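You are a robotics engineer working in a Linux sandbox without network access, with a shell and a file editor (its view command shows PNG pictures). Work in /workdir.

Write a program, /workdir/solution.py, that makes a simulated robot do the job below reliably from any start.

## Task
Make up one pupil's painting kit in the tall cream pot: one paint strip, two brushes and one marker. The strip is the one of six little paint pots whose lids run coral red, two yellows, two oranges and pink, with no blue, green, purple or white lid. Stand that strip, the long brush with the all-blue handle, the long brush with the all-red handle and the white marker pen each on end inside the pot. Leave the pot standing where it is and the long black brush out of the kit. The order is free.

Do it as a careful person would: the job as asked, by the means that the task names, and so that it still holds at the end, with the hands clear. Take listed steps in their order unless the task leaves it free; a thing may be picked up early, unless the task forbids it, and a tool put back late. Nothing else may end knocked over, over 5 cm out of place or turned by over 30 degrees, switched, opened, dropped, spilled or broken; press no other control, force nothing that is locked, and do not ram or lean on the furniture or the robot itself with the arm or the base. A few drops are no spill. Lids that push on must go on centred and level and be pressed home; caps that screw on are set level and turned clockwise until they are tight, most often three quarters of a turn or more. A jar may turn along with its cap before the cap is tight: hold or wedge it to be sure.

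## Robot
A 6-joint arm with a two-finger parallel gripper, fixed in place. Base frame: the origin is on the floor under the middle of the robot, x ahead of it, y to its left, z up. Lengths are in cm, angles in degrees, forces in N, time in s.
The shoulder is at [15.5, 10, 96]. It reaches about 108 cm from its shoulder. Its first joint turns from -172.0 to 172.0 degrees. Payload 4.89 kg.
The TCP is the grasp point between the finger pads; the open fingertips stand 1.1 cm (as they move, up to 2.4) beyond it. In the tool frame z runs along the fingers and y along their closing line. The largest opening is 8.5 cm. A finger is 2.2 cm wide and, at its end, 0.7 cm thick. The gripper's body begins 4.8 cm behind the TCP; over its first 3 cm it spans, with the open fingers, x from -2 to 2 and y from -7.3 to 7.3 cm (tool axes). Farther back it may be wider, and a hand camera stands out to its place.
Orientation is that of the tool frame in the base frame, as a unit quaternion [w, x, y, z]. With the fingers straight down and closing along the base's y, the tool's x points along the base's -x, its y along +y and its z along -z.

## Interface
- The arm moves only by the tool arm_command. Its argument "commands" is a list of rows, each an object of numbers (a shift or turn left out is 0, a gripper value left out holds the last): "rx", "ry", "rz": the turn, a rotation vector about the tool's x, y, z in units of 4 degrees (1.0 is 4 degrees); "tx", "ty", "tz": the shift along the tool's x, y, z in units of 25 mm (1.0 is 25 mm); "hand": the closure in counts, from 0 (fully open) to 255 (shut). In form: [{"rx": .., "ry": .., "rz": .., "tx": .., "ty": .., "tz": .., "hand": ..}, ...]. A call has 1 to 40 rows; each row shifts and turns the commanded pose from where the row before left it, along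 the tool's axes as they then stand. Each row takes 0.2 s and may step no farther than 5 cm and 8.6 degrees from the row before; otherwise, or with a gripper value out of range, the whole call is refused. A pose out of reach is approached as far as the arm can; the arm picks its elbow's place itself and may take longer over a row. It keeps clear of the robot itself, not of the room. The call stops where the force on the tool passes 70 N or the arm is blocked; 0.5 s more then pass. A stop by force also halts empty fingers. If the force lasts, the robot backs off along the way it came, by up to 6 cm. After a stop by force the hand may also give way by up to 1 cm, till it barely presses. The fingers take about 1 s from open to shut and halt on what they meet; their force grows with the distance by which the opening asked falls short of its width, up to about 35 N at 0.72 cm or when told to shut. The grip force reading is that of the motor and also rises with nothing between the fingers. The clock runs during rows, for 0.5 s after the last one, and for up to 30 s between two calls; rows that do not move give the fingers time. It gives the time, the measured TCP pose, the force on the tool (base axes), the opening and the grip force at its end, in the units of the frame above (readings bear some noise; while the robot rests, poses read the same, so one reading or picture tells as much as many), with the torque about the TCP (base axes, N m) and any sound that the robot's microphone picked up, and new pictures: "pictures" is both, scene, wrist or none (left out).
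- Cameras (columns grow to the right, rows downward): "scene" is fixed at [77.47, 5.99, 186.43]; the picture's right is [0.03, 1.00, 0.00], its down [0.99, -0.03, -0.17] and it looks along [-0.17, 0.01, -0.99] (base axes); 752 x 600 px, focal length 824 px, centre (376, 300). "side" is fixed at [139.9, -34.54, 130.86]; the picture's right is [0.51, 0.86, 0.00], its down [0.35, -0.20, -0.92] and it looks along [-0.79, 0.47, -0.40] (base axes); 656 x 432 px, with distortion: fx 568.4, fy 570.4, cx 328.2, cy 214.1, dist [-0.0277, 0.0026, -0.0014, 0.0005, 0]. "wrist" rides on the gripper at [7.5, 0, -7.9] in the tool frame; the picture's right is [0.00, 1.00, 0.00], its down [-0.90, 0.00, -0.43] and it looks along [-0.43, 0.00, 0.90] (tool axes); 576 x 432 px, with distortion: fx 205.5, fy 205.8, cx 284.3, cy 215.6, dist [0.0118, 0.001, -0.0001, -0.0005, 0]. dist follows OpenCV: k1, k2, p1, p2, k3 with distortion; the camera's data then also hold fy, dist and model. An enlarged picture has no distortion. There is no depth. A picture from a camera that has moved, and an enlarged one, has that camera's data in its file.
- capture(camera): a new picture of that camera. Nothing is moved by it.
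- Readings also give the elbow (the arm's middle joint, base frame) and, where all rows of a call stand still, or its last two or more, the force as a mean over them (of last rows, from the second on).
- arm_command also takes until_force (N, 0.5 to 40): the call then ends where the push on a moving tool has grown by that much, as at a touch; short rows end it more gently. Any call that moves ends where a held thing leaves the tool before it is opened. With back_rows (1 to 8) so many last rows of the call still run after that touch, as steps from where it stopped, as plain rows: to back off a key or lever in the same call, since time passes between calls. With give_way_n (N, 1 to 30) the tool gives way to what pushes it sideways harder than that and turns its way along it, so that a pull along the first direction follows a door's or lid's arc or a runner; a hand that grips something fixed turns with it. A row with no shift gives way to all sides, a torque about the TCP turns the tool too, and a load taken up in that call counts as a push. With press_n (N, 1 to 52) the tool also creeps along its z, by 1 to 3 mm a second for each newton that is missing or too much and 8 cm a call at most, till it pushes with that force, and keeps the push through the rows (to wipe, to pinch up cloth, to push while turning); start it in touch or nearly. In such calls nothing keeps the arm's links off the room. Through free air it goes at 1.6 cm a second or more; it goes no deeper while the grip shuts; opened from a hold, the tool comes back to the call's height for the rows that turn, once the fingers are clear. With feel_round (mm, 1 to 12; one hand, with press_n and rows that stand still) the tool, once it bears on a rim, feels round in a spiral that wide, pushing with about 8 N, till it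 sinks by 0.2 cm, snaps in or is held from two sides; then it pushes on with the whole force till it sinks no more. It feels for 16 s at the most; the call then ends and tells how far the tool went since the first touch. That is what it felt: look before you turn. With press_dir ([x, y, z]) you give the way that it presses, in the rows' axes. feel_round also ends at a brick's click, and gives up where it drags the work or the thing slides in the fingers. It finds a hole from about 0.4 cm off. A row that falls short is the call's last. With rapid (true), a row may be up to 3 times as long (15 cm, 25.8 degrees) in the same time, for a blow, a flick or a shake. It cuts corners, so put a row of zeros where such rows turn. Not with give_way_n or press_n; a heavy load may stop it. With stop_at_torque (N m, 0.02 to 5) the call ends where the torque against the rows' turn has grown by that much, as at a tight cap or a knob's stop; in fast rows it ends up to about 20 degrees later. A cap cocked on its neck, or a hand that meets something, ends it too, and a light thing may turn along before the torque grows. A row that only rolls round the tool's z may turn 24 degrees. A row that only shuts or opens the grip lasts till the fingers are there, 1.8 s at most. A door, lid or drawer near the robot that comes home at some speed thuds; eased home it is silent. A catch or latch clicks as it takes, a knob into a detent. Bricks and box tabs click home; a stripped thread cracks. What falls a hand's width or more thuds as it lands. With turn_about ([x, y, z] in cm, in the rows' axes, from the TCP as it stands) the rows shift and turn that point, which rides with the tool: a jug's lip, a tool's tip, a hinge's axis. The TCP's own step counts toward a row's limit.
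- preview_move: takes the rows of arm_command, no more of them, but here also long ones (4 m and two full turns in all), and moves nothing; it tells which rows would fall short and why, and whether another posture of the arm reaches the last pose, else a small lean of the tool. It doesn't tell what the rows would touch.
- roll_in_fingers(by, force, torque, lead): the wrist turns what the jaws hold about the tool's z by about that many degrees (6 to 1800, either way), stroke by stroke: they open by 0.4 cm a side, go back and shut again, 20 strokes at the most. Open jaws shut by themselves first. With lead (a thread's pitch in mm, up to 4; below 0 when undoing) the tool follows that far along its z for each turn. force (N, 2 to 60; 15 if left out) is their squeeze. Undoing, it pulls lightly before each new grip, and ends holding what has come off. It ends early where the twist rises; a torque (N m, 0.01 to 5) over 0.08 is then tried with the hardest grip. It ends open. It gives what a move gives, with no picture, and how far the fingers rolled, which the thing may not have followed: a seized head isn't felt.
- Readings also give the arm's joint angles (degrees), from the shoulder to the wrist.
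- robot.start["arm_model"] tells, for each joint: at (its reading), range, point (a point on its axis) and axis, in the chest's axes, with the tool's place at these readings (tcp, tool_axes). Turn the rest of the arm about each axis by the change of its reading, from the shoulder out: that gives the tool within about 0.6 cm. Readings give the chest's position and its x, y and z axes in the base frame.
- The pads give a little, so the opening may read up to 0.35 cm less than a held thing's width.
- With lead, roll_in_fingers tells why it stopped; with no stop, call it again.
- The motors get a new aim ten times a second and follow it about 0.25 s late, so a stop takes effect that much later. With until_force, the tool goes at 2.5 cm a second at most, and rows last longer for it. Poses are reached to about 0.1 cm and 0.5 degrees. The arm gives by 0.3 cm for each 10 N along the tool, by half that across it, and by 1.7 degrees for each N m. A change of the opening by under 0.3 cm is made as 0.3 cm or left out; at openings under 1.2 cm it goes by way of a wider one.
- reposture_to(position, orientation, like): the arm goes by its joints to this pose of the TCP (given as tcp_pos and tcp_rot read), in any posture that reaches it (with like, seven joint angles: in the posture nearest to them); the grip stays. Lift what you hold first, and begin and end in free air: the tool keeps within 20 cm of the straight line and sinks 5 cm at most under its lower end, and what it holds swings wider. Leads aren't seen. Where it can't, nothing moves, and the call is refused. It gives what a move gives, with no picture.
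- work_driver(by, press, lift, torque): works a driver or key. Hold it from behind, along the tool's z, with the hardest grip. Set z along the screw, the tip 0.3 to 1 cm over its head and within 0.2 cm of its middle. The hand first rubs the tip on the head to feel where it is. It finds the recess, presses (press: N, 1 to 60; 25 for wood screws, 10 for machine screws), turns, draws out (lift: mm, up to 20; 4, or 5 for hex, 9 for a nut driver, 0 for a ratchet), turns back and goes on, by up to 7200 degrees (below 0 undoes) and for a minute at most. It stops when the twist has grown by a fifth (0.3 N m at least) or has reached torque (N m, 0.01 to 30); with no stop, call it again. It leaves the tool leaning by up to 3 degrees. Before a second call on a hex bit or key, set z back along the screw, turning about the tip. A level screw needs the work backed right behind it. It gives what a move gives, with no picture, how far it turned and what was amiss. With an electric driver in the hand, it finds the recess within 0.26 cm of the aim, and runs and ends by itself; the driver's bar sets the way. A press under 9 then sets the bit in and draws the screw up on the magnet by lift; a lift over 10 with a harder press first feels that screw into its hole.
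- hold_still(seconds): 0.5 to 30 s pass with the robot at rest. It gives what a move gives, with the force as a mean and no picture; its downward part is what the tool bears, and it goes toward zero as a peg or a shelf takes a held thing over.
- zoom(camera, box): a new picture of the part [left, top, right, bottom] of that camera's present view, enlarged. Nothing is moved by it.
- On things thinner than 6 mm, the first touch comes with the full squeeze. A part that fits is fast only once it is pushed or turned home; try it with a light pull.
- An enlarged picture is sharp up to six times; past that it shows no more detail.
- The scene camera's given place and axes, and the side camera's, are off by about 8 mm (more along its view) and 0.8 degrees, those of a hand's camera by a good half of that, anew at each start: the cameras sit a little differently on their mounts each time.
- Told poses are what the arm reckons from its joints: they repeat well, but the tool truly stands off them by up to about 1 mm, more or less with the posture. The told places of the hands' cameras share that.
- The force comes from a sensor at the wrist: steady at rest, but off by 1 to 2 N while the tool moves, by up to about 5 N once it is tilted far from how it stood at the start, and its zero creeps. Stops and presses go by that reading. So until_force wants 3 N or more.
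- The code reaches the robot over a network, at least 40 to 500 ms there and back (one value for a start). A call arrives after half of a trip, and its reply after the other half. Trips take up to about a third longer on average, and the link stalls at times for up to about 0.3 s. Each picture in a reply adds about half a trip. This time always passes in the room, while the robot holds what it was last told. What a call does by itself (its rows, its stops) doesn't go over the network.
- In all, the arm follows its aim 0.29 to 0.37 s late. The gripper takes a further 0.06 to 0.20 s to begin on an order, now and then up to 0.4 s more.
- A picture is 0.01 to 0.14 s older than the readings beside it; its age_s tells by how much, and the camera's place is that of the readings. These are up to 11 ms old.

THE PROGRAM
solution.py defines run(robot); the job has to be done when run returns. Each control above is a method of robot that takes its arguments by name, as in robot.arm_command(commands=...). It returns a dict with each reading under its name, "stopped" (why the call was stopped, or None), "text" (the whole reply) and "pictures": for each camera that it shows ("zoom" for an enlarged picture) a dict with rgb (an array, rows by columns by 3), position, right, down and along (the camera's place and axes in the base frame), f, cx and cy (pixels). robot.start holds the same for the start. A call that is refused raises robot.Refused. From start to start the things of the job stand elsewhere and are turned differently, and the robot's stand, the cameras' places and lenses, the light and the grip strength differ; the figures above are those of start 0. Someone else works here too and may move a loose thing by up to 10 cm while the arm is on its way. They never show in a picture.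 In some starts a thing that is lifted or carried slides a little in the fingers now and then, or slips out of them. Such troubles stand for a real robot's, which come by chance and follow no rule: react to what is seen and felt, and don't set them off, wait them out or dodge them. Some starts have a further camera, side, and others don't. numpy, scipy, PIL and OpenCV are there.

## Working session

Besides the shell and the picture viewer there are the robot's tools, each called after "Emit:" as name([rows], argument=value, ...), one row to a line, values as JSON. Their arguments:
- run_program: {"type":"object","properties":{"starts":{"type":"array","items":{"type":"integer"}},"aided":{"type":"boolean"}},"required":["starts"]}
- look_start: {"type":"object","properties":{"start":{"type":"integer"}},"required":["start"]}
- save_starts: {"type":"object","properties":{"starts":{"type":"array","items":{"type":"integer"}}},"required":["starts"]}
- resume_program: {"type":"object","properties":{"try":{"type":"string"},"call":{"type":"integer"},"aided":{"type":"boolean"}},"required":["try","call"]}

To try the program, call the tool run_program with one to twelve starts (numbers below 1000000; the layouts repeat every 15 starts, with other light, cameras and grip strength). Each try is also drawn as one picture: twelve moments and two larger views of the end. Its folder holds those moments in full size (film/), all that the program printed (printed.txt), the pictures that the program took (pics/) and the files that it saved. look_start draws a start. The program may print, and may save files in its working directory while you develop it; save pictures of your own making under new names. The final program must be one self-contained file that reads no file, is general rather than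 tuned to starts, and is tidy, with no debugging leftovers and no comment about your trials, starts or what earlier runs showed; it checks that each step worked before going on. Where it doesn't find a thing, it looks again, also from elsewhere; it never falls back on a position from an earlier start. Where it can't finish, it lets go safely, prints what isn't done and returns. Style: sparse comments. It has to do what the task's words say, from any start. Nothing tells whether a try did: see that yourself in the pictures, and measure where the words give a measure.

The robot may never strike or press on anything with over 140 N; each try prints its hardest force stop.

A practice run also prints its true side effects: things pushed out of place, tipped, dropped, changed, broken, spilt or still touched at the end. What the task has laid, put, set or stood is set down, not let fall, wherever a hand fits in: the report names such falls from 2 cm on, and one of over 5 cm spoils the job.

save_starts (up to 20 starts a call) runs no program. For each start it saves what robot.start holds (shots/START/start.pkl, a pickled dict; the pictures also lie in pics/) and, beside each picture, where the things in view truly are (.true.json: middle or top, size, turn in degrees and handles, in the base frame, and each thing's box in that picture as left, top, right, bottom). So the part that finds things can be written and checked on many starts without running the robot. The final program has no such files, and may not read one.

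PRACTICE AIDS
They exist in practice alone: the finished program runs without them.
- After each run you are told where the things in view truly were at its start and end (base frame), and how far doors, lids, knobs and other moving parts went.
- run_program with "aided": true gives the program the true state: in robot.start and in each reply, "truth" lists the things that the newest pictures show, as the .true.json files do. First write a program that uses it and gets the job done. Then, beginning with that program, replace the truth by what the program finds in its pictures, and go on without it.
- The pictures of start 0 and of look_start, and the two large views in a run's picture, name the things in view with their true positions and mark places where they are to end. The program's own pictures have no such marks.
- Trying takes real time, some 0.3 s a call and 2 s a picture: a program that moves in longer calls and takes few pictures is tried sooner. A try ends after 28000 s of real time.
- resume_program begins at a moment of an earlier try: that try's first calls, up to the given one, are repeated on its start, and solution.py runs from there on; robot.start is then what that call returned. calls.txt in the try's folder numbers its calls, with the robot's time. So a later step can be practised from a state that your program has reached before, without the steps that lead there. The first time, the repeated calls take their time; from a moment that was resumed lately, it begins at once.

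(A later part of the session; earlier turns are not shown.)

```bash
cd /workdir; cat dev/p3_see.py
```

```text
# ---------------------------------------------------------------- recognising things

def ramp(x, zero, one):
    return np.clip((x - zero) / (one - zero), 0, 1)


def colour_maps(rgb):
    """How well each pixel fits each colour, after balancing the picture on the wood."""
    rgb = cv2.GaussianBlur(np.float32(rgb), None, 0.6) + 8
    red, blue = np.log(rgb[..., 0] / rgb[..., 1]), np.log(rgb[..., 2] / rgb[..., 1])
    wood = (red > 0.15) & (red < 0.5) & (blue < -0.4) & (blue > -0.9) & (rgb[..., 1] > 70)
    if wood.mean() > 0.05:
        rgb *= np.float32([184, 136, 74]) / np.median(rgb[wood], axis=0)
    red, blue = np.log(rgb[..., 0] / rgb[..., 1]), np.log(rgb[..., 2] / rgb[..., 1])
    least, most = rgb.min(axis=-1), rgb.max(axis=-1)
    plain = ramp(np.log(most / least), 0.65, 0.3)
    return {
        "blue": ramp(blue - red, 0.0, 0.3) * ramp(blue - red, 1.1, 0.85),
        "azure": ramp(blue - red, 0.3, 0.7),
        "red": ramp(red, 0.5, 0.8) * ramp(blue, -0.6, -0.35) * ramp(blue, 0.35, 0.15),
        "black": ramp(most, 120, 85) * plain * ramp(blue - red, 0.25, 0.1),
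        "white": ramp(least, 90, 235),
        "steel": ramp(least, 85, 140),
        "pink": ramp(red, 0.25, 0.5) * ramp(blue, 0.0, 0.2),
        "lemon": ramp(red, 0.22, 0.12) * ramp(red, -0.25, -0.1) * ramp(blue, -0.3, -0.55),
        "yellow": ramp(blue, -0.75, -1.05),
        "orange": ramp(red, 0.4, 0.52) * ramp(blue, -0.25, -0.5),
        "paint": 1 - plain,
        "plain": plain,
        "clutter": 1 - ramp(red, 0.1, 0.2) * ramp(red, 0.7, 0.55) * ramp(blue, -0.25, -0.4),
        "cream": ramp(least, 70, 170) * plain,
    }


def sample(view, colour, points):
    pixels = np.float32(view.project(points)).reshape(-1, points.shape[-2], 2)
    parts = [cv2.remap(view.colours[colour], pixels[i:i + 30000], None, cv2.INTER_LINEAR)
             for i in range(0, len(pixels), 30000)]
    return np.vstack(parts).reshape(points.shape[:-1])


def climb(score, seeds, spread, starts=3, apart=1.0):
    """Cross-entropy search from the best few distinct seeds; gives the top and its score."""
    rng = np.random.default_rng(0)
    values = score(seeds)
    tops = []
    for _ in range(starts):
        if not np.isfinite(values.max()):
            break
        best = seeds[np.argmax(values)]
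        values = np.where(norm(seeds - best) < apart, -np.inf, values)
        scatter = np.diag(np.broadcast_to(spread, best.shape) ** 2.0)
        for _ in range(14):
            tries = np.vstack([best, rng.multivariate_normal(best, scatter, 150)])
            results = score(tries)
            elite = tries[np.argsort(-results)[:15]]
            scatter = 0.35 * scatter + 0.65 * (elite - best).T @ (elite - best) / len(elite)
            best = elite[0]
        tops.append((best, results.max()))
    return max(tops, key=lambda top: top[1])


@dataclass(eq=False)
class Kind:
    """A long thing, known by colour probes round its outline.

    A probe lies `along` the axis, and `across` and `ahead` of that point in the picture;
    `cap` is the radius of an end face, which shows the more the thing points at the camera.
    """
    name: str
    stations: tuple
    radii: tuple
    rest: float
    anchor: tuple
    sure: float
    probes: list
    holds: dict
    tilts: dict
    widths: tuple
    upside_down: float = 0.0
    face: float = 0.0

    @property
    def length(self):
        return self.stations[-1]

    def radius(self, along):
        return np.interp(along, self.stations, self.radii)

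    def axis_of(self, ends):
        axis = unit(ends[..., 3:] - ends[..., :3])
        return (ends[..., :3] + ends[..., 3:] - self.length * axis) / 2, axis

    def match(self, ends, views, visible=None):
        """Mean colour evidence over the views for each pair of ends."""
        first, axis = self.axis_of(ends[:, None])
        total = np.zeros(len(ends))
        for view, (colour, probes) in product(views, self.probes):
            along, across, ahead, cap, weight = probes.T
            points = first + along[:, None] * axis
            ray, side = unit(points - view.eye), unit(np.cross(axis, first - view.eye))
            ahead = ahead + cap * np.abs(dot(axis, ray))
            points = points + across[:, None] * side + ahead[..., None] * np.cross(ray, side)
            values = sample(view, colour, points)
            total += (values * visible(view, points) if visible else values) @ weight
        return total / len(views)

    def fit(self, seeds, views, penalty, facing=UP, spread=0.3, visible=None, starts=3):
        def score(ends):
            stretch = norm(ends[:, 3:] - ends[:, :3]) - self.length
            evidence = self.match(ends + np.tile(self.face * facing, 2), views, visible)
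            return evidence - penalty(*self.axis_of(ends)) - 0.02 * stretch ** 2

        ends, value = climb(score, seeds, spread, starts)
        return Rod(self, *self.axis_of(ends), value)


@dataclass
class Rod:
    kind: Kind
    first: np.ndarray
    axis: np.ndarray
    score: float = 0.0

    def at(self, along):
        return self.first + np.asarray(along, float)[..., None] * self.axis

    @property
    def ends(self):
        return self.at([0, self.kind.length])

    @property
    def middle(self):
        return self.at(self.kind.length / 2)

    def balls(self):
        along = np.linspace(0.5, self.kind.length - 0.5, int(self.kind.length))
        return np.column_stack([self.at(along), self.kind.radius(along)])

    def distance(self, points):
        inset = 0.7 * self.kind.radii[0]
        along = np.clip((points - self.first) @ self.axis, inset, self.kind.length - inset)
        return norm(points - self.at(along)) - self.kind.radius(along)

    def gap(self, other):
        return min(norm(self.ends - ends).max() for ends in (other.ends, other.ends[::-1]))

    def carried(self, pose):
        return Rod(self.kind, pose[0] + pose[1] @ self.first, pose[1] @ self.axis, self.score)

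    def seen_from(self, pose):
        return Rod(self.kind, (self.first - pose[0]) @ pose[1], self.axis @ pose[1], self.score)


def shaft_probes(low, high, stations, radii, weight):
    along = np.linspace(low + 0.3, high - 0.3, int((high - low) / 0.7) + 1)
    radius = np.interp(along, stations, radii)
    rows = [(s, side * offset, 0, 0, share) for s, r in zip(along, radius) for side in (-1, 1)
            for offset, share in ((0.3 * r, 1), (0.7 * r, 1), (r + 0.15, -1), (r + 0.45, -1.4))]
    caps = {stations[0]: radii[0], stations[-1]: radii[-1]}
    rows += [(end, 0, way * step, way * caps.get(end, 0), share * len(along) / 6)
             for end, way in ((low, -1), (high, 1)) for step, share in ((-0.15, 1), (-0.5, 1), (0.15, -1), (0.5, -1))]
    rows = np.array(rows)
    rows[:, -1] *= weight / rows[rows[:, -1] > 0, -1].sum()
    return rows


def lid_probes(along, weight):
    rings = ((0.45, range(15, 360, 60), 1 / 12), (0.72, range(45, 360, 60), 1 / 12),
             (1.45, (45, 70, 110, 135, 225, 250, 290, 315), -1 / 8))
    return np.array([(along, radius * np.sin(turn), radius * np.cos(turn), 0, share * weight)
                     for radius, turns, share in rings for turn in np.radians(turns)])


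def brush(colour, length):
    handle = length - 3.55
    stations, radii = (0, 11.5, 14.5, handle, length - 1.2, length), (0.22, 0.46, 0.47, 0.42, 0.3, 0.2)
    probes = [(colour, shaft_probes(0, handle, stations, radii, 0.85)),
              ("steel", shaft_probes(handle, handle + 2.3, stations, radii, 0.15))]
    return Kind(f"{colour} brush", stations, radii, rest=0.42, anchor=(colour, 11.0), sure=0.2, probes=probes,
                holds={15.0: 0, 16.0: 0.3, 13.8: 0.4, 12.5: 1.2}, widths=(0.8, 1.1), upside_down=8,
                tilts={8: 0, 2: 0, 14: 0.6, 21: 2, -6: 1, -14: 2})


def marker():
    stations, radii = (0, 4.5, 9.5, 14.0), (0.55, 0.69, 0.69, 0.55)
    beside = np.array([(along, across, 0, 0, -0.03) for along in range(1, 14) for across in (-1.2, 1.2)])
    return Kind("white marker", stations, radii, rest=0.7, anchor=("white", 7.0), sure=0.45,
                probes=[("white", shaft_probes(0, 14.0, stations, radii, 1.0)), ("azure", beside)],
                holds={12.0: 0, 11.3: 0.8}, widths=(1.15, 1.6),
                tilts={25: 0, 15: 0.2, 35: 0.6, 0: 0.6, -10: 1.5, -20: 2.5})


def strip():
    lids = 1.08 + 2.83 * np.arange(6)
    colours = ("red", "lemon", "yellow", "yellow", "orange", "pink")
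    return Kind("paint strip", (0, 16.3), (1.25, 1.25), rest=0.8, face=0.6, anchor=("pink", lids[-1]), sure=0.25,
                probes=[(colour, lid_probes(along, 1 / 6)) for colour, along in zip(colours, lids)],
                holds={13.9: 0, 12.4: 1.0}, widths=(1.5, 2.9),
                tilts={25: 0, 15: 0.2, 35: 0.3, 0: 0.6, -10: 1.5, -20: 2.5})


KIT = (marker(), strip(), brush("blue", 21.1), brush("red", 20.7))
BLACK_BRUSH = brush("black", 20.3)


def fit_lying(kind, seeds, views, starts=3):
    """Things mostly lie flat, with bare wood to both sides."""
    along = np.linspace(0, kind.length, 12)[:, None]
    aside = (kind.radius(along) + 0.7) * [[[1]], [[-1]]]

    def penalty(first, axis):
        rise = np.stack([first[:, 2], first[:, 2] + kind.length * axis[:, 2]]) - TABLE - kind.rest
        flanks = first[:, None, None] + along * axis[:, None, None] + aside * np.cross(UP, axis)[:, None, None]
        clutter = np.mean([sample(view, "clutter", flanks).mean(axis=-1).max(axis=-1) for view in views], axis=0)
        return 0.4 * clutter + (0.012 * np.abs(rise) + 0.2 * np.maximum(-rise - 0.25, 0)).sum(axis=0)

    return kind.fit(seeds, views, penalty, starts=starts)


def lying_seeds(kind, view, allowed):
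    """Likely pairs of ends, through the ridges that the thing's telling colour makes in a view."""
    colour, along = kind.anchor
    level = TABLE + kind.rest
    size = int(3.0 * view.f / (view.eye[2] - level)) | 1
    ridge = cv2.morphologyEx(view.colours[colour], cv2.MORPH_TOPHAT, np.ones((size, size)))
    ridge = cv2.GaussianBlur(ridge, None, size / 14)
    rows, columns = np.nonzero(ridge > 0.12)
    promise = np.sqrt(np.abs(ridge)) * (1.2 - cv2.blur(view.colours["clutter"], (2 * size, 2 * size)))
    spots = view.on_level(np.stack([columns, rows], axis=-1)[np.argsort(-promise[rows, columns])], level)
    spots = spots[allowed(spots)]
    spots = spots[np.sort(np.unique(np.round(spots[:, :2] / 0.4), axis=0, return_index=True)[1])[:1200]]
    if not len(spots):
        return np.zeros((0, 6))
    axes = heading(np.arange(0, 360, 2.5))
    first = spots[:, None] - along * axes
    aside = (kind.radii[1] + 0.7) * np.cross(UP, axes)
    worth = 0
    for colour, probes in kind.probes:
        for s in probes[probes[:, -1] > 0][::12, 0]:
            left, middle, right = (sample(view, colour, first + s * axes + k * aside) for k in (-1, 0, 1))
            worth = worth + middle - np.maximum(left, right)
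    spot, turn = np.unravel_index(np.argsort(-worth.ravel())[:3000], worth.shape)
    return np.hstack([first[spot, turn], first[spot, turn] + kind.length * axes[turn]])


def find_lying(kind, views, allowed):
    seeds = np.vstack([lying_seeds(kind, view, allowed) for view in views[:2]])
    return fit_lying(kind, seeds, views, starts=4) if len(seeds) else None


POT_INNER, POT_OUTER, POT_FLOOR, POT_RIM = 3.1, 3.5, TABLE + 0.55, TABLE + 10.0


def rim_match(centres, views):
    ring = heading(np.arange(0, 360, 7.5))
    centres = np.pad(centres, ((0, 0), (0, 1)), constant_values=POT_RIM)[:, None]
    total = 0
    for view in views:
        inner, rim_in, rim_out, outer = (sample(view, "cream", centres + radius * ring) for radius in (
            POT_INNER - 0.17, POT_INNER + 0.12, POT_OUTER - 0.12, POT_OUTER + 0.17))
        mouth = sample(view, "plain", centres + disc(2.6, 0.8)).mean(axis=-1)
        total += (rim_in - inner + rim_out - outer).mean(axis=-1) * (0.3 + 0.7 * mouth)
    return total / len(views)


def find_pot(views, seeds):
    centre, score = climb(lambda centres: rim_match(centres, views), seeds[:, :2], 0.15, starts=4)
    return np.append(centre, POT_RIM), score


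def pot_seeds(view):
    size = int(4.0 * view.f / (view.eye[2] - POT_RIM)) | 1
    hollow = cv2.blur(view.colours["plain"] * (1 - view.colours["white"]), (size, size))
    hollow -= cv2.blur(view.colours["plain"] * (1 - view.colours["white"]), (3 * size, 3 * size))
    rows, columns = np.nonzero(hollow > 0.2)
    return view.on_level(np.stack([columns, rows], axis=-1), POT_RIM)


def jittered(rod, count, reach):
    rng = np.random.default_rng(0)
    scale = rng.uniform(0, 1, (count, 1)) ** 2 * reach
    return rod.ends.ravel() + scale * (np.tile(rng.normal(size=(count, 3)), 2) + 0.5 * rng.normal(size=(count, 6)))


def fit_near(rod, view):
    """The lying thing again, from close by; its heights stay as they were measured."""
    def penalty(first, axis):
        heights = np.stack([first[:, 2], first[:, 2] + rod.kind.length * axis[:, 2]], axis=-1)
        return 0.3 * norm(heights - rod.ends[:, 2]) ** 2

    seeds = jittered(rod, 1500, 1.0)
    seeds[:, 2::3] = rod.ends[:, 2]
    return rod.kind.fit(seeds, [view], penalty, spread=0.15, starts=2)


def fit_held(held, pose, view):
    """The thing between the pads, in the tool's frame, where it may have slid along or swung."""
    pad = held.at(-held.first @ held.axis)

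    def ends_for(values):
        swing = Rotation.from_euler("y", values[:, 1:2] / 12)
        return np.hstack([pad + swing.apply(end - pad + values[:, :1] * held.axis) for end in held.ends])

    def score(values):
        ends = pose[0] + ends_for(values).reshape(-1, 2, 3) @ pose[1].T + 0.2 * values[:, None, 2:] @ view.axes.T[:2]
        cost = np.sqrt(np.abs(values[:, :2]) + 0.05) @ [0.06, 0.02] + 0.01 * norm(values[:, 2:]) ** 2
        return held.kind.match(ends.reshape(-1, 6), [view]) - cost

    seeds = np.array([(slide, swing, 0, 0) for slide in np.arange(-4, 4.1, 0.4) for swing in np.arange(-10, 10.1, 0.4)])
    values, value = climb(score, seeds, [0.3, 0.3, 0.7, 0.7])
    return Rod(held.kind, *held.kind.axis_of(ends_for(values[None])[0]), value)


def fit_standing(kind, views, pot, before=None):
    """The pose that best shows the thing in the pot."""
    def visible(view, points):
        depth = np.maximum(POT_RIM - points[..., 2:], 0)
        crossing = points + (view.eye - points) * depth / (view.eye[2] - points[..., 2:])
        return (depth[..., 0] == 0) | (norm((crossing - pot)[..., :2]) < POT_INNER - 0.1)

    def penalty(first, axis):
        foot = np.where(axis[:, 2:] > 0, first, first + kind.length * axis)
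        slope = axis / np.where(np.abs(axis[:, 2:]) > 0.1, axis[:, 2:], 0.1)
        places = np.stack([foot, foot + slope * (POT_RIM - foot[:, 2:])])
        outside = np.maximum(norm((places - pot)[..., :2]) + 0.7 * kind.radii[0] - POT_INNER, 0).sum(axis=0)
        rise = foot[:, 2] - POT_FLOOR - 0.3 * kind.radii[0]
        return 0.3 * outside + 0.01 * np.abs(rise) + 0.2 * np.maximum(-rise - 0.2, 0)

    rng = np.random.default_rng(0)
    spots = pot + disc(POT_INNER - 0.7 * kind.radii[0], 0.1)
    feet, crossings = rng.choice(spots, 6000), rng.choice(spots, 6000)
    feet[:, 2] = POT_FLOOR + 6 * rng.uniform(0, 1, 6000) ** 6
    seeds = np.hstack([feet, feet + kind.length * unit(crossings - feet)])
    if before is None:
        seeds[::2] = np.roll(seeds[::2], 3, axis=1)
    else:
        seeds = np.vstack([np.roll(seeds, 3 * (before.axis[2] < 0), axis=1), jittered(before, 500, 0.6)])
    return kind.fit(seeds, views, penalty, 0 * UP, visible=visible, starts=4)
```

```bash
cd /workdir; cat dev/p4_plan.py
```

```text
# ---------------------------------------------------------------- planning

CAMERA = np.array([7.5, 0.0, -7.9])
FINGERTIP, PAD_HALF = 2.35, 1.1


def chain(a, b, radius):
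    a, b = np.array(a, float), np.array(b, float)
    return [(*point, radius) for point in np.linspace(a, b, int(norm(b - a) / (1.2 * radius)) + 2)]


def hand_balls(opening):
    """Balls that cover the hand, in the tool's frame; the pads come first."""
    half, knuckle = opening / 2, 5.3 + 0.13 * opening
    corners = [np.array([x, y, 1]) for x, y in product((-1, 1), repeat=2)]
    pads = [ball for k in corners for ball in chain(k * [0.65, half + 0.4, 1.9], k * [0.65, half + 0.5, -1], 0.5)]
    rest = chain((0, 0, -10.5), (0, 0, -24), 4.4) + chain((0, -3, -7.5), (0, 3, -7.5), 2.2)
    rest += [(8.7, 0, -10, 2.4), (5.5, 0, -11.5, 1.6), (-4, 0, -10, 2.7)]
    for k in corners:
        rest += chain(k * [0.6, half + 2.2, -2.4], k * [0.6, knuckle, -7], 1.0)
        rest += chain(k * [0.9, half + 1.0, -2.2], k * [0.9, 1.8, -6.5], 1.0)
    return np.array(pads), np.array(rest)


def placed(balls, p, R):
    centres = p[:, None] + balls[:, :3] @ R.transpose(0, 2, 1)
    return np.concatenate([centres, np.broadcast_to(balls[:, 3:], centres[..., :1].shape)], axis=-1)


def shortfall(value, wanted):
    return np.maximum(1 - value / wanted, 0) ** 2


class World:
    """What is known to be on the table, and how far a pose of the arm keeps from it."""

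    def __init__(self, kin):
        self.kin = kin
        self.pot = None
        self.inside, self.lying = {}, {}
        self.tops = np.zeros((0, 3))
        self.tree = cKDTree(self.tops)

    def map_clutter(self, views, centre):
        renewed = np.all([view.shows(self.tops) for view in views], axis=0)
        tops = np.vstack([self.tops[~renewed], relief(views, centre)])
        keep = norm((tops - self.pot)[:, :2]) > np.where(tops[:, 2] > POT_RIM - 1, 12, POT_OUTER + 1.5)
        for rod in self.lying.values():
            keep &= rod.distance(tops) > 1.3
        self.tops = tops[keep]
        columns = np.vstack([self.tops - drop * UP for drop in np.arange(0, 30, 0.7)])
        self.tree = cKDTree(np.unique(np.round(columns[columns[:, 2] > TABLE], 2), axis=0))

    def distance(self, points, ignore=None):
        gaps = np.minimum(self.tree.query(points, distance_upper_bound=10)[0] - 0.2, 10)
        rods = [rod for rod in (*self.inside.values(), *self.lying.values()) if rod.kind is not ignore]
        for rod in rods:
            gaps = np.minimum(gaps, rod.distance(points))
        if self.pot is not None:
            aside = np.abs(norm((points - self.pot)[..., :2]) - (POT_INNER + POT_OUTER) / 2) - 0.2
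            gaps = np.minimum(gaps, np.hypot(np.maximum(aside, 0), np.maximum(points[..., 2] - POT_RIM, 0)))
        return gaps

    def arm_balls(self, p, R):
        """Balls that cover wrist and forearm, the forearm's last."""
        _, elbow, first, centre = self.kin.solve(p, R)
        side = self.kin.aside * np.cross(UP, unit((first - self.kin.base) * [1, 1, 0]))
        spots = [centre, first + side, first + side / 2, *(first + k / 6 * (elbow - first) for k in range(6))]
        return np.pad(np.stack(spots, axis=1), ((0, 0), (0, 0), (0, 1)), constant_values=6.5)

    def clearances(self, p, R, opening, held=None, ignore=None):
        """Free room round the pads, and round the rest of the arm with what it holds."""
        pads, rest = hand_balls(opening)
        if held is not None:
            rest = np.vstack([rest, held.balls()])
        arm, pads = self.arm_balls(p, R), placed(pads, p, R)
        balls = np.concatenate([placed(rest, p, R), arm], axis=1)
        body = np.minimum(self.distance(balls[..., :3], ignore), balls[..., 2] - TABLE) - balls[..., 3]
        own = norm(arm[:, -6:, :3] - (p + R @ CAMERA)[:, None]) - 9
        return ((self.distance(pads[..., :3], ignore) - pads[..., 3]).min(axis=-1),
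                np.minimum(body.min(axis=-1), own.min(axis=-1)))

    def within_reach(self, p, R):
        inward = unit((self.kin.base - p) * [1, 1, 0])
        tries = p + np.arange(0, 40)[:, None] * inward
        return tries[np.argmax(self.kin.slack(tries, np.broadcast_to(R, (40, 3, 3))) > 4)], R

    def route(self, start, goal, opening, held=None):
        """Poses to go through: straight if that is clear, otherwise over the top."""
        def room(poses):
            p, R = map(np.concatenate, zip(*(self.kin.path(a, b, np.linspace(0, 1, 25))
                                             for a, b in zip(poses, poses[1:]))))
            slack = self.kin.slack(p, R)
            gaps = np.minimum(*self.clearances(p, R, opening, held))
            if slack.min() < min(0, slack[0], slack[-1]) - 1:
                return -np.inf
            ends = np.minimum(gaps[0] + 0.2 * norm(p - p[0]), gaps[-1] + 0.2 * norm(p - p[-1]))
            return (gaps - np.minimum(ends, 3.5)).min()

        top = max(start[0][2], goal[0][2])
        ways = [[start, goal]]
        for height in top + np.arange(0, 25, 6):
            up, over = (self.within_reach(np.append(p[:2], height), R) for p, R in (start, goal))
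            plumb = frame(-UP, -heading(bearing(up[0] + over[0] - 2 * self.kin.base)))
            ways += [[start, over, goal], [start, up, goal], [start, up, over, goal],
                     [start, up, self.within_reach((up[0] + over[0]) / 2, plumb), over, goal]]
        rooms = []
        for way in ways:
            rooms.append(room(way))
            if rooms[-1] > -0.3:
                break
        if max(rooms) < -2.5:
            raise Setback("there is no clear way")
        return ways[int(np.argmax(rooms))][1:]


@dataclass
class Grip:
    """`foot` is +1 if the thing's first end goes down into the pot; `camera` is +1 if it faces that end."""
    foot: int
    hold: float
    tilt: float
    camera: int

    def pose(self, rod):
        kind = rod.kind
        spot = rod.at(self.hold if self.foot > 0 else kind.length - self.hold)
        down_end = unit(-self.foot * rod.axis * [1, 1, 0])
        tilt = np.radians(self.tilt)
        R = frame(np.sin(tilt) * down_end - np.cos(tilt) * UP, self.camera * down_end)
        ground = spot[2] - kind.rest if spot[2] > TABLE + kind.rest + 0.5 else TABLE
        p = spot - (FINGERTIP - 0.4) * R[:, 2] + 0.9 * np.sin(tilt) * down_end
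        p[2] = ground + FINGERTIP * np.cos(tilt) + PAD_HALF * abs(np.sin(tilt))
        return p, R


def open_width(kind):
    return kind.widths[1] + 1.3


def grips(world, rod):
    """Ways to take the lying thing, as (cost, grip), cheapest first."""
    kind = rod.kind
    options = [Grip(*values) for values in product((1, -1), kind.holds, kind.tilts, (1, -1))]
    options = [grip for grip in options if grip.tilt * grip.camera > -10]
    p, R = map(np.array, zip(*(grip.pose(rod) for grip in options)))
    slack = np.minimum(world.kin.slack(p - 0.4 * UP, R), world.kin.slack(p + 5 * UP, R))
    pads, body = np.min([world.clearances(p + rise * UP, R, open_width(kind), ignore=kind)
                         for rise in (0, 2.5, 5, 8, 12)], axis=0)
    costs = 8 * shortfall(pads, 0.7) + 10 * shortfall(body, 2.0) + shortfall(slack, 8)
    costs += [kind.holds[grip.hold] + kind.tilts[grip.tilt] + (grip.camera < 0) * 1.5
              + (grip.foot < 0) * kind.upside_down for grip in options]
    fine = (slack > 0) & (pads > -0.3) & (body > 0.2)
    return [(costs[i], options[i]) for i in np.argsort(costs) if fine[i]]


def lanes(world, kind, failed):
    """Straight ways down to the pot's floor past what stands in it, as costs, feet and upward axes."""
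    along = np.arange(0.4, 24, 0.8)
    radii = np.maximum.accumulate(kind.radius(along))
    feet = world.pot + disc(POT_INNER - radii[0] - 0.35, 0.3) + (POT_FLOOR - POT_RIM) * UP
    mouths = world.pot + disc(POT_INNER - radii[-1] - 0.35, 0.3)
    feet, mouths = np.repeat(feet, len(mouths), axis=0), np.tile(mouths, (len(feet), 1))
    axes = unit(mouths - feet)
    points = feet[:, None] + along[:, None] * axes[:, None]
    free = np.full(len(feet), 5.0)
    for rod in world.inside.values():
        free = np.minimum(free, (rod.distance(points) - radii).min(axis=-1))
    floor_gap = POT_INNER - radii[0] - norm((feet - world.pot)[:, :2])
    rim_gap = POT_INNER - radii[-1] / axes[:, 2] - norm((mouths - world.pot)[:, :2])
    outward = np.degrees(dot(axes, unit(mouths - world.pot)))
    costs = 2.5 * shortfall(free, 1.0) + 4 * shortfall(np.minimum(floor_gap, rim_gap), 0.6)
    costs += 0.3 * rim_gap + 0.5 * shortfall(outward, 12) + 0.02 * np.degrees(np.arccos(axes[:, 2]))
    ways = np.hstack([feet, mouths])
    for foot, axis in failed:
        costs += 2 * shortfall(norm(ways - np.append(foot, foot + axis * (POT_RIM - foot[2]) / axis[2])), 2.5)
    chosen, left = [], costs.copy()
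    while len(chosen) < 16 and left.min() < costs.min() + 2.5:
        chosen.append(np.argmin(left))
        left[norm(ways - ways[chosen[-1]]) < 1.0] = np.inf
    return costs[chosen], feet[chosen], axes[chosen]


@dataclass
class Placing:
    cost: float
    pose: tuple
    foot: np.ndarray
    axis: np.ndarray

    def raised(self, by):
        return self.pose[0] + by * self.axis, self.pose[1]


APPROACH, WITHDRAW = 17.0, 5.0


def foot_of(held, grip):
    return held.ends[0 if grip.foot > 0 else 1]


def placing(world, held, grip, ways, near):
    """The best lane and side of the hand for standing the held thing in the pot, or None."""
    turns = np.arange(0, 360, 15.0)
    costs, feet, axes = (np.repeat(values, len(turns), axis=0) for values in ways)
    R = frame(axes, heading(np.resize(turns, len(axes)))) @ frame(grip.foot * held.axis, UP).T
    p = feet - R @ foot_of(held, grip)
    slack = np.min([world.kin.slack(p + shift, R) for shift in (0, APPROACH * axes, -WITHDRAW * R[..., 2])], axis=0)
    fine = slack > 0
    if not fine.any():
        return None
    costs, feet, axes, p, R, slack = (values[fine] for values in (costs, feet, axes, p, R, slack))
    shifts = [rise * axes for rise in (0, 2, 4.5, 8)] + [-back * R[..., 2] for back in (2, WITHDRAW)]
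    pads, body = np.min([world.clearances(p + shift, R, open_width(held.kind), ignore=held.kind)
                         for shift in shifts], axis=0)
    swing = np.abs(world.kin.solve(p, R)[0] - world.kin.solve(*near)[0])[:, 3:].sum(axis=-1)
    costs = costs + 3 * shortfall(pads, 1.0) + 6 * shortfall(body, 2.0) + shortfall(slack, 15) + swing / 400
    costs[body < 0] = np.inf
    best = np.argmin(costs)
    return Placing(costs[best], (p[best], R[best]), feet[best], axes[best]) if body[best] >= 0 else None


def showing(world, held, grip, plan, scene):
    """A pose near the pot in which the scene camera sees the held thing's lower part against bare wood."""
    pitches = np.arange(-60, 50, 12)
    shifts = disc(18, 4.5) + 2 * UP
    p = np.tile(plan.raised(APPROACH)[0] + shifts, (len(pitches), 1))
    R = plan.pose[1] @ Rotation.from_euler("y", pitches[:, None], degrees=True).as_matrix()
    R = np.repeat(R, len(shifts), axis=0)
    spots = foot_of(held, grip) + np.arange(-1.5, 9, 1.5)[:, None] * grip.foot * held.axis
    spots = p[:, None] + spots @ R.transpose(0, 2, 1)
    rays = unit(spots - scene.eye)
    balls = np.concatenate([placed(np.vstack(hand_balls(held.kind.widths[1])), p, R), world.arm_balls(p, R)], axis=1)
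    gaps = norm(np.cross(balls[:, None, :, :3] - spots[:, :, None], rays[:, :, None])) - balls[:, None, :, 3]
    axes = R @ held.axis
    costs = 3 * np.minimum(shortfall(gaps.min(axis=-1), 1.5), 1).mean(axis=-1)
    costs += 4 * shortfall(np.abs(dot(axes, rays[:, 0])), 0.65) + 4 * shortfall(norm(np.cross(axes, rays[:, 0])), 0.7)
    costs += np.abs(world.kin.solve(p, R)[0] - world.kin.solve(*plan.pose)[0]).sum(axis=-1) / 300
    costs += sum(sample(scene, "clutter", spots + shift).mean(axis=-1) for shift in disc(1.5, 1.5))
    costs += 5 * ~scene.shows(spots).all(axis=-1) + 0.02 * norm(p - plan.pose[0])
    costs += 20 * shortfall(np.minimum(*world.clearances(p, R, held.kind.widths[1], held)), 3)
    costs += 20 * shortfall(world.kin.slack(p, R), 6)
    return p[np.argmin(costs)], R[np.argmin(costs)]


def choose_grip(world, rod, avoided):
    """The grip that is best for both taking the thing and standing it in the pot."""
    ways = lanes(world, rod.kind, [])
    best, least = None, np.inf
    for cost, grip in sorted(((cost + 1.5 * avoided.count(grip), grip) for cost, grip in grips(world, rod)),
                             key=lambda option: option[0]):
        if cost + ways[0].min() + 0.5 >= least:
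            break
        pose = grip.pose(rod)
        plan = placing(world, rod.seen_from(pose), grip, ways, pose)
        if plan and cost + plan.cost < least:
            best, least = grip, cost + plan.cost
    if best is None:
        raise Setback("no grip on it is within reach and clear of the other things")
    return best
```

```bash
cd /workdir; cat dev/p5_job.py; cat dev/log.py
```

```text
# ---------------------------------------------------------------- the job

SURVEY_BOX, CLOSE_BOX = (104, 0, 464, 240), (134, 0, 434, 330)
ATTEMPTS = 5


class Job:
    def __init__(self, robot):
        self.robot = robot
        self.arm = Arm(robot)
        self.world = World(self.arm.kin)
        self.mounts = {"wrist": np.zeros(6), "scene": np.zeros(6)}
        self.first_pose = self.arm.pose
        self.first_views = {camera: View(robot.start["pictures"][camera], mount) for camera, mount in self.mounts.items()}
        self.held = None
        self.taken_at = None
        self.avoided = {kind: [] for kind in KIT}

    # looking

    def zoom(self, camera, box=None):
        box = box or (0, 0, *self.first_views[camera].size)
        reply = self.robot.zoom(camera=camera, box=[int(edge) for edge in box])
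        return View(reply["pictures"]["zoom"], self.mounts[camera])

    def zoom_on(self, camera, centre, radius):
        view = self.first_views[camera]
        if camera == "wrist":
            p, R = self.arm.pose
            centre = self.first_pose[0] + self.first_pose[1] @ R.T @ (centre - p)
        half = np.minimum(radius * view.f / ((centre - view.eye) @ view.axes[:, 2]), view.size / 2)
        middle = np.clip(view.project(centre), half, view.size - half)
        return self.zoom(camera, (*(middle - half), *(middle + half)))

    def travel(self, goal, step=4.0):
        way = self.world.route(self.arm.pose, goal, self.arm.width, self.held)
        self.check(self.arm.move(*way, step=step))

    def check(self, stopped):
        if self.held and self.arm.width < 0.5 * self.held.kind.widths[0]:
            self.held = None
            raise Setback("it slipped out of the fingers")
        if stopped:
            raise Setback(f"the arm {stopped}")

    def viewpoint(self, target, aside=0.0, height=45.0, roll=0.0):
        """A pose whose hand camera looks at the target from above, or from as near to that as it reaches."""
        target = np.append(target[:2], TABLE)
        out = unit((target - self.arm.kin.base) * [1, 1, 0])
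        eyes = target + aside * np.cross(UP, out) + height * UP - np.arange(-2, 60)[:, None] * out
        R = frame(target - eyes, -heading(bearing(out) + roll)) @ Rotation.from_euler("y", 6, degrees=True).as_matrix()
        p = eyes - R @ CAMERA
        best = np.argmax(self.arm.kin.slack(p, R) > 8)
        return p[best], R[best]

    def survey(self, target, look=None):
        """Three views from the corners of a small level triangle."""
        p, R = self.viewpoint(target)
        out = bearing(p - self.arm.kin.base)
        views = []
        for shift in (0 * UP, 5.5 * heading(out + 150), 5.5 * heading(out - 150)):
            self.travel((p + shift, R))
            views.append(look() if look else self.zoom("wrist", SURVEY_BOX))
        return views

    def search_views(self):
        """Ever more ways of looking at the table: the scene camera with the arm out of its way, then the hand's."""
        yield self.zoom("scene")
        width, height = self.first_views["scene"].size
        for side in (55, -55):
            self.travel(self.viewpoint(self.arm.kin.base + 50 * heading(side)))
            yield self.zoom("scene")
            for left, top in product((0, 0.42 * width), (0, 0.42 * height)):
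                yield self.zoom("scene", (left, top, left + 0.58 * width, top + 0.58 * height))
        for reach, sides in ((50, range(-70, 71, 35)), (82, range(75, -76, -25))):
            for side in sides:
                self.travel(self.viewpoint(self.arm.kin.base + reach * heading(side)))
                yield self.zoom("wrist", SURVEY_BOX)

    def on_table(self, points):
        return ((norm((points - self.arm.kin.base)[..., :2]) < 108)
                & (norm((points - self.world.pot)[..., :2]) > POT_OUTER))

    def pot_views(self, centre, look):
        views = self.survey(centre, look)
        for side in (1, -1):
            self.travel(self.viewpoint(centre, aside=13 * side, height=41, roll=-75 * side))
            views.append(look())
        return views

    def guess_pot(self):
        for view in self.search_views():
            seeds = pot_seeds(view)
            if len(seeds):
                centre, score = find_pot([view], seeds)
                if score > 0.45:
                    yield centre

    def set_up(self):
        """Find the pot, and correct both cameras by the grain of the table round it."""
        for guess in self.guess_pot():
            views = self.pot_views(guess, lambda: self.zoom("wrist", SURVEY_BOX))
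            self.travel(self.viewpoint(guess, aside=-30))
            calibrate([views[0], *views[2:], self.zoom_on("scene", guess, 40)], self.mounts, guess)
            centre, score = find_pot(views, guess + disc(14, 0.25))
            if score > 0.5:
                self.world.pot = centre
                self.world.map_clutter(views[:3], centre)
                return
        raise Setback("the pot was not found")

    def inspect(self, kind):
        """Look into the pot and note what stands in it, and how."""
        world = self.world
        for guess in chained([world.pot], self.guess_pot()):
            views = self.pot_views(guess, lambda: self.zoom_on("wrist", guess + 2 * UP, 12))
            centre, score = find_pot(views, guess + disc(4, 0.25))
            if score > 0.4:
                break
        else:
            raise Setback("the pot was not found")
        world.pot = centre
        for other in {*world.inside, kind}:
            rod = fit_standing(other, views, centre, world.inside.pop(other, None))
            if rod.score > other.sure * 0.5:
                world.inside[other] = rod
                world.lying.pop(other, None)

    def locate(self, kind):
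        """Find the thing on the table, and measure it and its surroundings from above."""
        def guesses():
            if kind in self.world.lying:
                yield self.world.lying.pop(kind)
            for view in self.search_views():
                rod = find_lying(kind, [view], self.on_table)
                if rod and rod.score > 0.6 * kind.sure:
                    yield rod

        wrong = []
        for guess in guesses():
            if any(guess.gap(other) < 2 for other in wrong):
                continue
            rod = guess
            for _ in range(3):
                centre = rod.middle
                views = self.survey(centre)
                rod = find_lying(kind, views, self.on_table)
                if not rod or rod.score < 0.6 * kind.sure or norm(rod.middle - centre) < 7:
                    break
            if rod and rod.score > kind.sure:
                self.world.lying = {kind: rod}
                for other in (*KIT, BLACK_BRUSH):
                    if other is not kind and other not in self.world.inside:
                        near = find_lying(other, views, lambda points: norm(points - rod.middle) < 22)
                        if near and near.score > other.sure:
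                            self.world.lying[other] = near
                self.world.map_clutter(views, centre)
                return rod
            wrong.append(guess)
        raise Setback("it was not found")

    # handling

    def still_there(self, rod):
        view = self.zoom("wrist", CLOSE_BOX)
        now = fit_near(rod, view)
        share = view.shows(rod.balls()[:, :3]).mean()
        if now.score < 0.8 * share * rod.kind.sure or now.gap(rod) > 1.5:
            raise Setback("it no longer lies where it was seen")
        now.first = now.first + dot(rod.middle - now.middle, now.axis) * now.axis
        return now

    def pick(self, rod):
        kind, arm = rod.kind, self.arm
        grip = choose_grip(self.world, rod, self.avoided[kind])
        arm.open_to(open_width(kind))
        p, R = grip.pose(rod)
        self.travel(self.world.within_reach(p + 12 * UP, R))
        rod = self.still_there(rod)
        p, R = grip.pose(rod)
        self.check(arm.move((p + 5 * UP, R), (p + 2.5 * UP, R), step=2))
        rod = self.still_there(rod)
        p, R = grip.pose(rod)
        self.check(arm.move((p + 2.5 * UP, R)))
        touched = arm.move((p + 0.5 * UP, R), step=0.3, until_force=3)
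        touched = touched or arm.move((p - 0.35 * UP, R), step=0.1, until_force=3)
        if touched and arm.pose[0][2] > p[2] + 0.35:
            self.avoided[kind].append(grip)
            raise Setback("a finger came down on something")
        height = arm.pose[0][2] if touched else p[2]
        arm.move((np.append(p[:2], height + 0.06 * kind.widths[1]), R))
        arm.open_to(0)
        if not kind.widths[0] <= arm.width <= kind.widths[1]:
            self.avoided[kind].append(grip)
            arm.open_to(open_width(kind))
            raise Setback("the fingers did not close on it properly")
        self.taken_at = arm.pose
        held = rod.seen_from(arm.pose)
        self.held = Rod(kind, held.first * [1, 0, 1], unit(held.axis * [1, 0, 1]))
        del self.world.lying[kind]
        p, R = arm.pose
        self.check(arm.move((p + 4 * UP, R), self.world.within_reach(p + 12 * UP, R), step=2))
        return grip

    def measure_held(self):
        pose = self.arm.pose
        held = fit_held(self.held, pose, self.zoom_on("scene", self.held.carried(pose).middle, 14))
        if held.score > 0.4 * held.kind.sure:
            self.held = held

    def pot_has_moved(self):
        world = self.world
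        views = [self.zoom("wrist", CLOSE_BOX), self.zoom_on("scene", world.pot, 20)]
        centre, score = find_pot(views, world.pot + disc(12, 0.25))
        if score < 0.3 or norm(centre - world.pot) < 0.5:
            return False
        for rod in world.inside.values():
            rod.first = rod.first + centre - world.pot
        world.pot = centre
        return True

    def plan_placing(self, grip, failed):
        plan = placing(self.world, self.held, grip, lanes(self.world, self.held.kind, failed), self.arm.pose)
        if plan is None:
            raise Setback("it cannot be brought into the pot as it is held")
        return plan

    def stand(self, grip):
        arm, world, kind = self.arm, self.world, self.held.kind
        failed, stops = [], []
        for _ in range(8):
            self.travel(showing(world, self.held, grip, self.plan_placing(grip, failed), self.first_views["scene"]), step=3)
            self.measure_held()
            plan = self.plan_placing(grip, failed)
            self.travel(plan.raised(APPROACH), step=2)
            if self.pot_has_moved():
                continue
            touched = arm.move(plan.raised(2), step=0.4, until_force=3.5)
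            touched = touched or arm.move(plan.raised(-2), step=0.15, until_force=3.5)
            self.check(None)
            short = (arm.pose[0] - plan.pose[0]) @ plan.axis
            if touched and (short < 0.9 or short < 3 and any(abs(short - stop) < 0.3 for stop in stops)):
                self.check(arm.shift(0.1 * plan.axis))
                world.inside[kind] = self.held.carried(arm.pose)
                self.held = None
                arm.open_to(arm.width + 1.4)
                arm.shift(-WITHDRAW * arm.pose[1][:, 2], step=1)
                return
            failed.append((plan.foot, plan.axis))
            stops.append(short)
            self.check(arm.move(plan.raised(APPROACH), step=1))
        raise Setback("it did not get down to the pot's floor")

    def let_go(self):
        """Lay what is still held back where it was taken, and lift the hand clear."""
        arm = self.arm
        if self.held:
            p, R = self.taken_at
            try:
                self.travel(self.world.within_reach(p + 12 * UP, R), step=3)
                arm.move((p + 4 * UP, R), (p + 0.1 * UP, R), step=0.4, until_force=4)
            except Setback:
                arm.shift(-30 * UP, step=0.4, until_force=4)
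            self.held = None
            arm.open_to(arm.width + 1.4)
        p, R = arm.pose
        if p[2] < TABLE + 12:
            arm.move((p + 4 * UP, R), self.world.within_reach(np.append(p[:2], TABLE + 15), R), step=2)

    def work(self):
        self.set_up()
        tries = dict.fromkeys(KIT, 0)
        while todo := [kind for kind in KIT if kind not in self.world.inside and tries[kind] < ATTEMPTS]:
            kind = todo[0]
            tries[kind] += 1
            self.taken_at = None
            try:
                self.stand(self.pick(self.locate(kind)))
            except Setback as setback:
                print(f"{kind.name}: {setback}")
                self.let_go()
            if self.taken_at:
                self.inspect(kind)


def run(robot):
    job = Job(robot)
    try:
        job.work()
    except (Setback, robot.Refused) as trouble:
        print(f"stopping: {trouble}")
        job.let_go()
    missing = [kind.name for kind in KIT if kind not in job.world.inside]
    print("not done, not standing in the pot: " + ", ".join(missing) if missing else "the kit stands in the pot")


# ======== dev logging ========
import pickle, time, traceback
np.set_printoptions(precision=2, suppress=True, linewidth=200)
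_N={'white marker':'white marker pen','paint strip':'warm paint strip','blue brush':'blue round brush','red brush':'red round brush','black brush':'black round brush'}
_FORCE=True
_L={'ev':[], 'T':{}, 'job':None, 'n':0}
def _pv(v): return dict(jpg=cv2.imencode('.png',v.rgb)[1],mount=v.mount.copy(),f=v.f,centre=v.centre,told_eye=v.told_eye,told_axes=v.told_axes)
def _pr(r): return None if r is None else (r.kind.name,r.first,r.axis,r.score)
def _say(*a):
    j=_L['job']; print(f"[{_L['n']} {j.arm.state['clock']:.0f}s]",*a)
def _cmp(rod):
    t=_L['T'].get(_N[rod.kind.name])
    s=f"{rod.kind.name} mid {rod.middle} az {bearing(rod.axis*np.sign(rod.axis[2]+.2)):.0f} el {np.degrees(np.arcsin(abs(rod.axis[2]))):.0f} low {rod.ends[:,2].min():.1f} sc {rod.score:.2f}"
    if t: s+=f" | err {rod.middle-t['centre']} yaw {t['yaw']} tilt {t['tilt']} z {t['foot_top_z']}"
    return s
class _Rob:
    def __init__(s,r): s.r=r; s.start=r.start; s.Refused=r.Refused
    def __getattr__(s,n):
        def f(**kw):
            out=getattr(s.r,n)(**kw); _L['n']+=1
            if n=='zoom' and 'truth' in out: _L['T'].update({t['name']:t for t in out['truth']})
            if out.get('stopped'): _say('   stop:',out['stopped'][:60],out['tcp_pos'],out['ft_force'],out['width'])
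            elif n=='arm_command' and list(kw['commands'][0])==['hand']: _say('   width',out['width'],out['tcp_pos'],np.round(out['joint angles']))
            j=_L['job']
            if n=='arm_command' and j is not None and j.held is not None and 'truth' in s.start and len(kw['commands'])>3 and not out.get('stopped'):
                z=s.r.zoom(camera='wrist',box=[234,100,334,300]); _L['n']+=1; _L['T'].update({t['name']:t for t in z['truth']})
                t={t['name']:t for t in z['truth']}.get(_N[j.held.kind.name]); w,x,y,zz=out['tcp_rot']; R=Rotation.from_quat([x,y,zz,w]).as_matrix()
                _say('   in hand',(np.array(t['centre'])-out['tcp_pos'])@R if t else None,'est',j.held.middle,'w',out['width'],'z',t and t['foot_top_z'],np.round(out['joint angles']))
            for k in out:
                if 'sound' in k or 'out of' in k or 'heard' in k: _say('   !',k,out[k])
            return out
        return f
def _wrap(name,after):
    g=globals(); f=g[name]
    def w(*a,**k):
        t=time.process_time(); r=f(*a,**k); after(r,time.process_time()-t,*a,**k); return r
    g[name]=w
def _ev(kind,**k): _L['ev'].append(dict(k,what=kind,n=_L['n'],truth=dict(_L['T'])))
_wrap('calibrate',lambda r,t,v,m,c:_say('calib',r[0],round(r[1],3),m['wrist'],m['scene'],f'{t:.0f}s'))
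def _a(r,t,v,seeds):
    tp=_L['T'].get('brush pot'); _say('pot',r[0][:2],round(r[1],2),'err',r[0][:2]-tp['centre'][:2] if tp else '',[round(float(rim_match(r[0][None,:2],[x])[0]),2) for x in v])
_wrap('find_pot',_a)
def _a(r,t,kind,v,allowed):
    if r and (r.score>.1): _say('lying',len(v),_cmp(r))
_wrap('find_lying',_a)
def _a(r,t,rod,v): _say('near',_cmp(r),'gap',round(r.gap(rod),2)); _ev('near',views=[_pv(v)],rod=_pr(r),before=_pr(rod))
_wrap('fit_near',_a)
def _a(r,t,held,pose,v):
    _say('held',_cmp(r.carried(pose)),'gap',round(r.gap(held),2)); _say('  was',_cmp(held.carried(pose)))
    _ev('held',views=[_pv(v)],rod=_pr(r),before=_pr(held),pose=pose,pot=_L['job'].world.pot)
_wrap('fit_held',_a)
def _a(r,t,kind,v,pot,before=None):
    _say('stand',_cmp(r)); _ev('stand',views=[_pv(x) for x in v] if _L.get('lv') is not v else None,rod=_pr(r),before=_pr(before),pot=pot); _L['lv']=v
    if _FORCE and before is not None: r.score=max(r.score,1)
_wrap('fit_standing',_a)
def _a(r,t,w,rod,av):
    p,R=r.pose(rod); _say('grip',r,'q',w.kin.solve(p,R)[0].round(),'clear',np.ravel(w.clearances(p[None],R[None],open_width(rod.kind),ignore=rod.kind)),f'{t:.0f}s')
_wrap('choose_grip',_a)
def _a(r,t,w,held,grip,ways,near):
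    if _L['job'].held is not None and r:
        p,R=r.pose; free=min([(o.distance(r.foot+np.arange(0,20,.5)[:,None]*r.axis)-held.kind.radius(np.arange(0,20,.5))).min() for o in w.inside.values()]+[9])
        _say(f'place cost {r.cost:.2f} foot',(r.foot-w.pot)[:2],'axis',r.axis,'toolz',R[:,2],'q',w.kin.solve(p,R)[0].round(),'clear',np.ravel(w.clearances(p[None],R[None],open_width(held.kind))),f'free {free:.2f} z {p[2]:.2f}')
_wrap('placing',_a)
_init=Job.__init__
def _i(s,r): _init(s,r); _L['job']=s
Job.__init__=_i
_run=run
def run(robot):
    import builtins, io, sys
    out=sys.stdout; buf=io.StringIO(); sys.stdout=buf
    try: _run(_Rob(robot))
    except Exception: traceback.print_exc(file=buf)
    finally:
        sys.stdout=out
        open('log.txt','w').write(buf.getvalue()); pickle.dump(_L['ev'],open('ev.pkl','wb'))
        print('\n'.join(l[:150] for l in buf.getvalue().split('\n') if not l.startswith('['))[-700:], 'cpu',round(time.process_time()))
```

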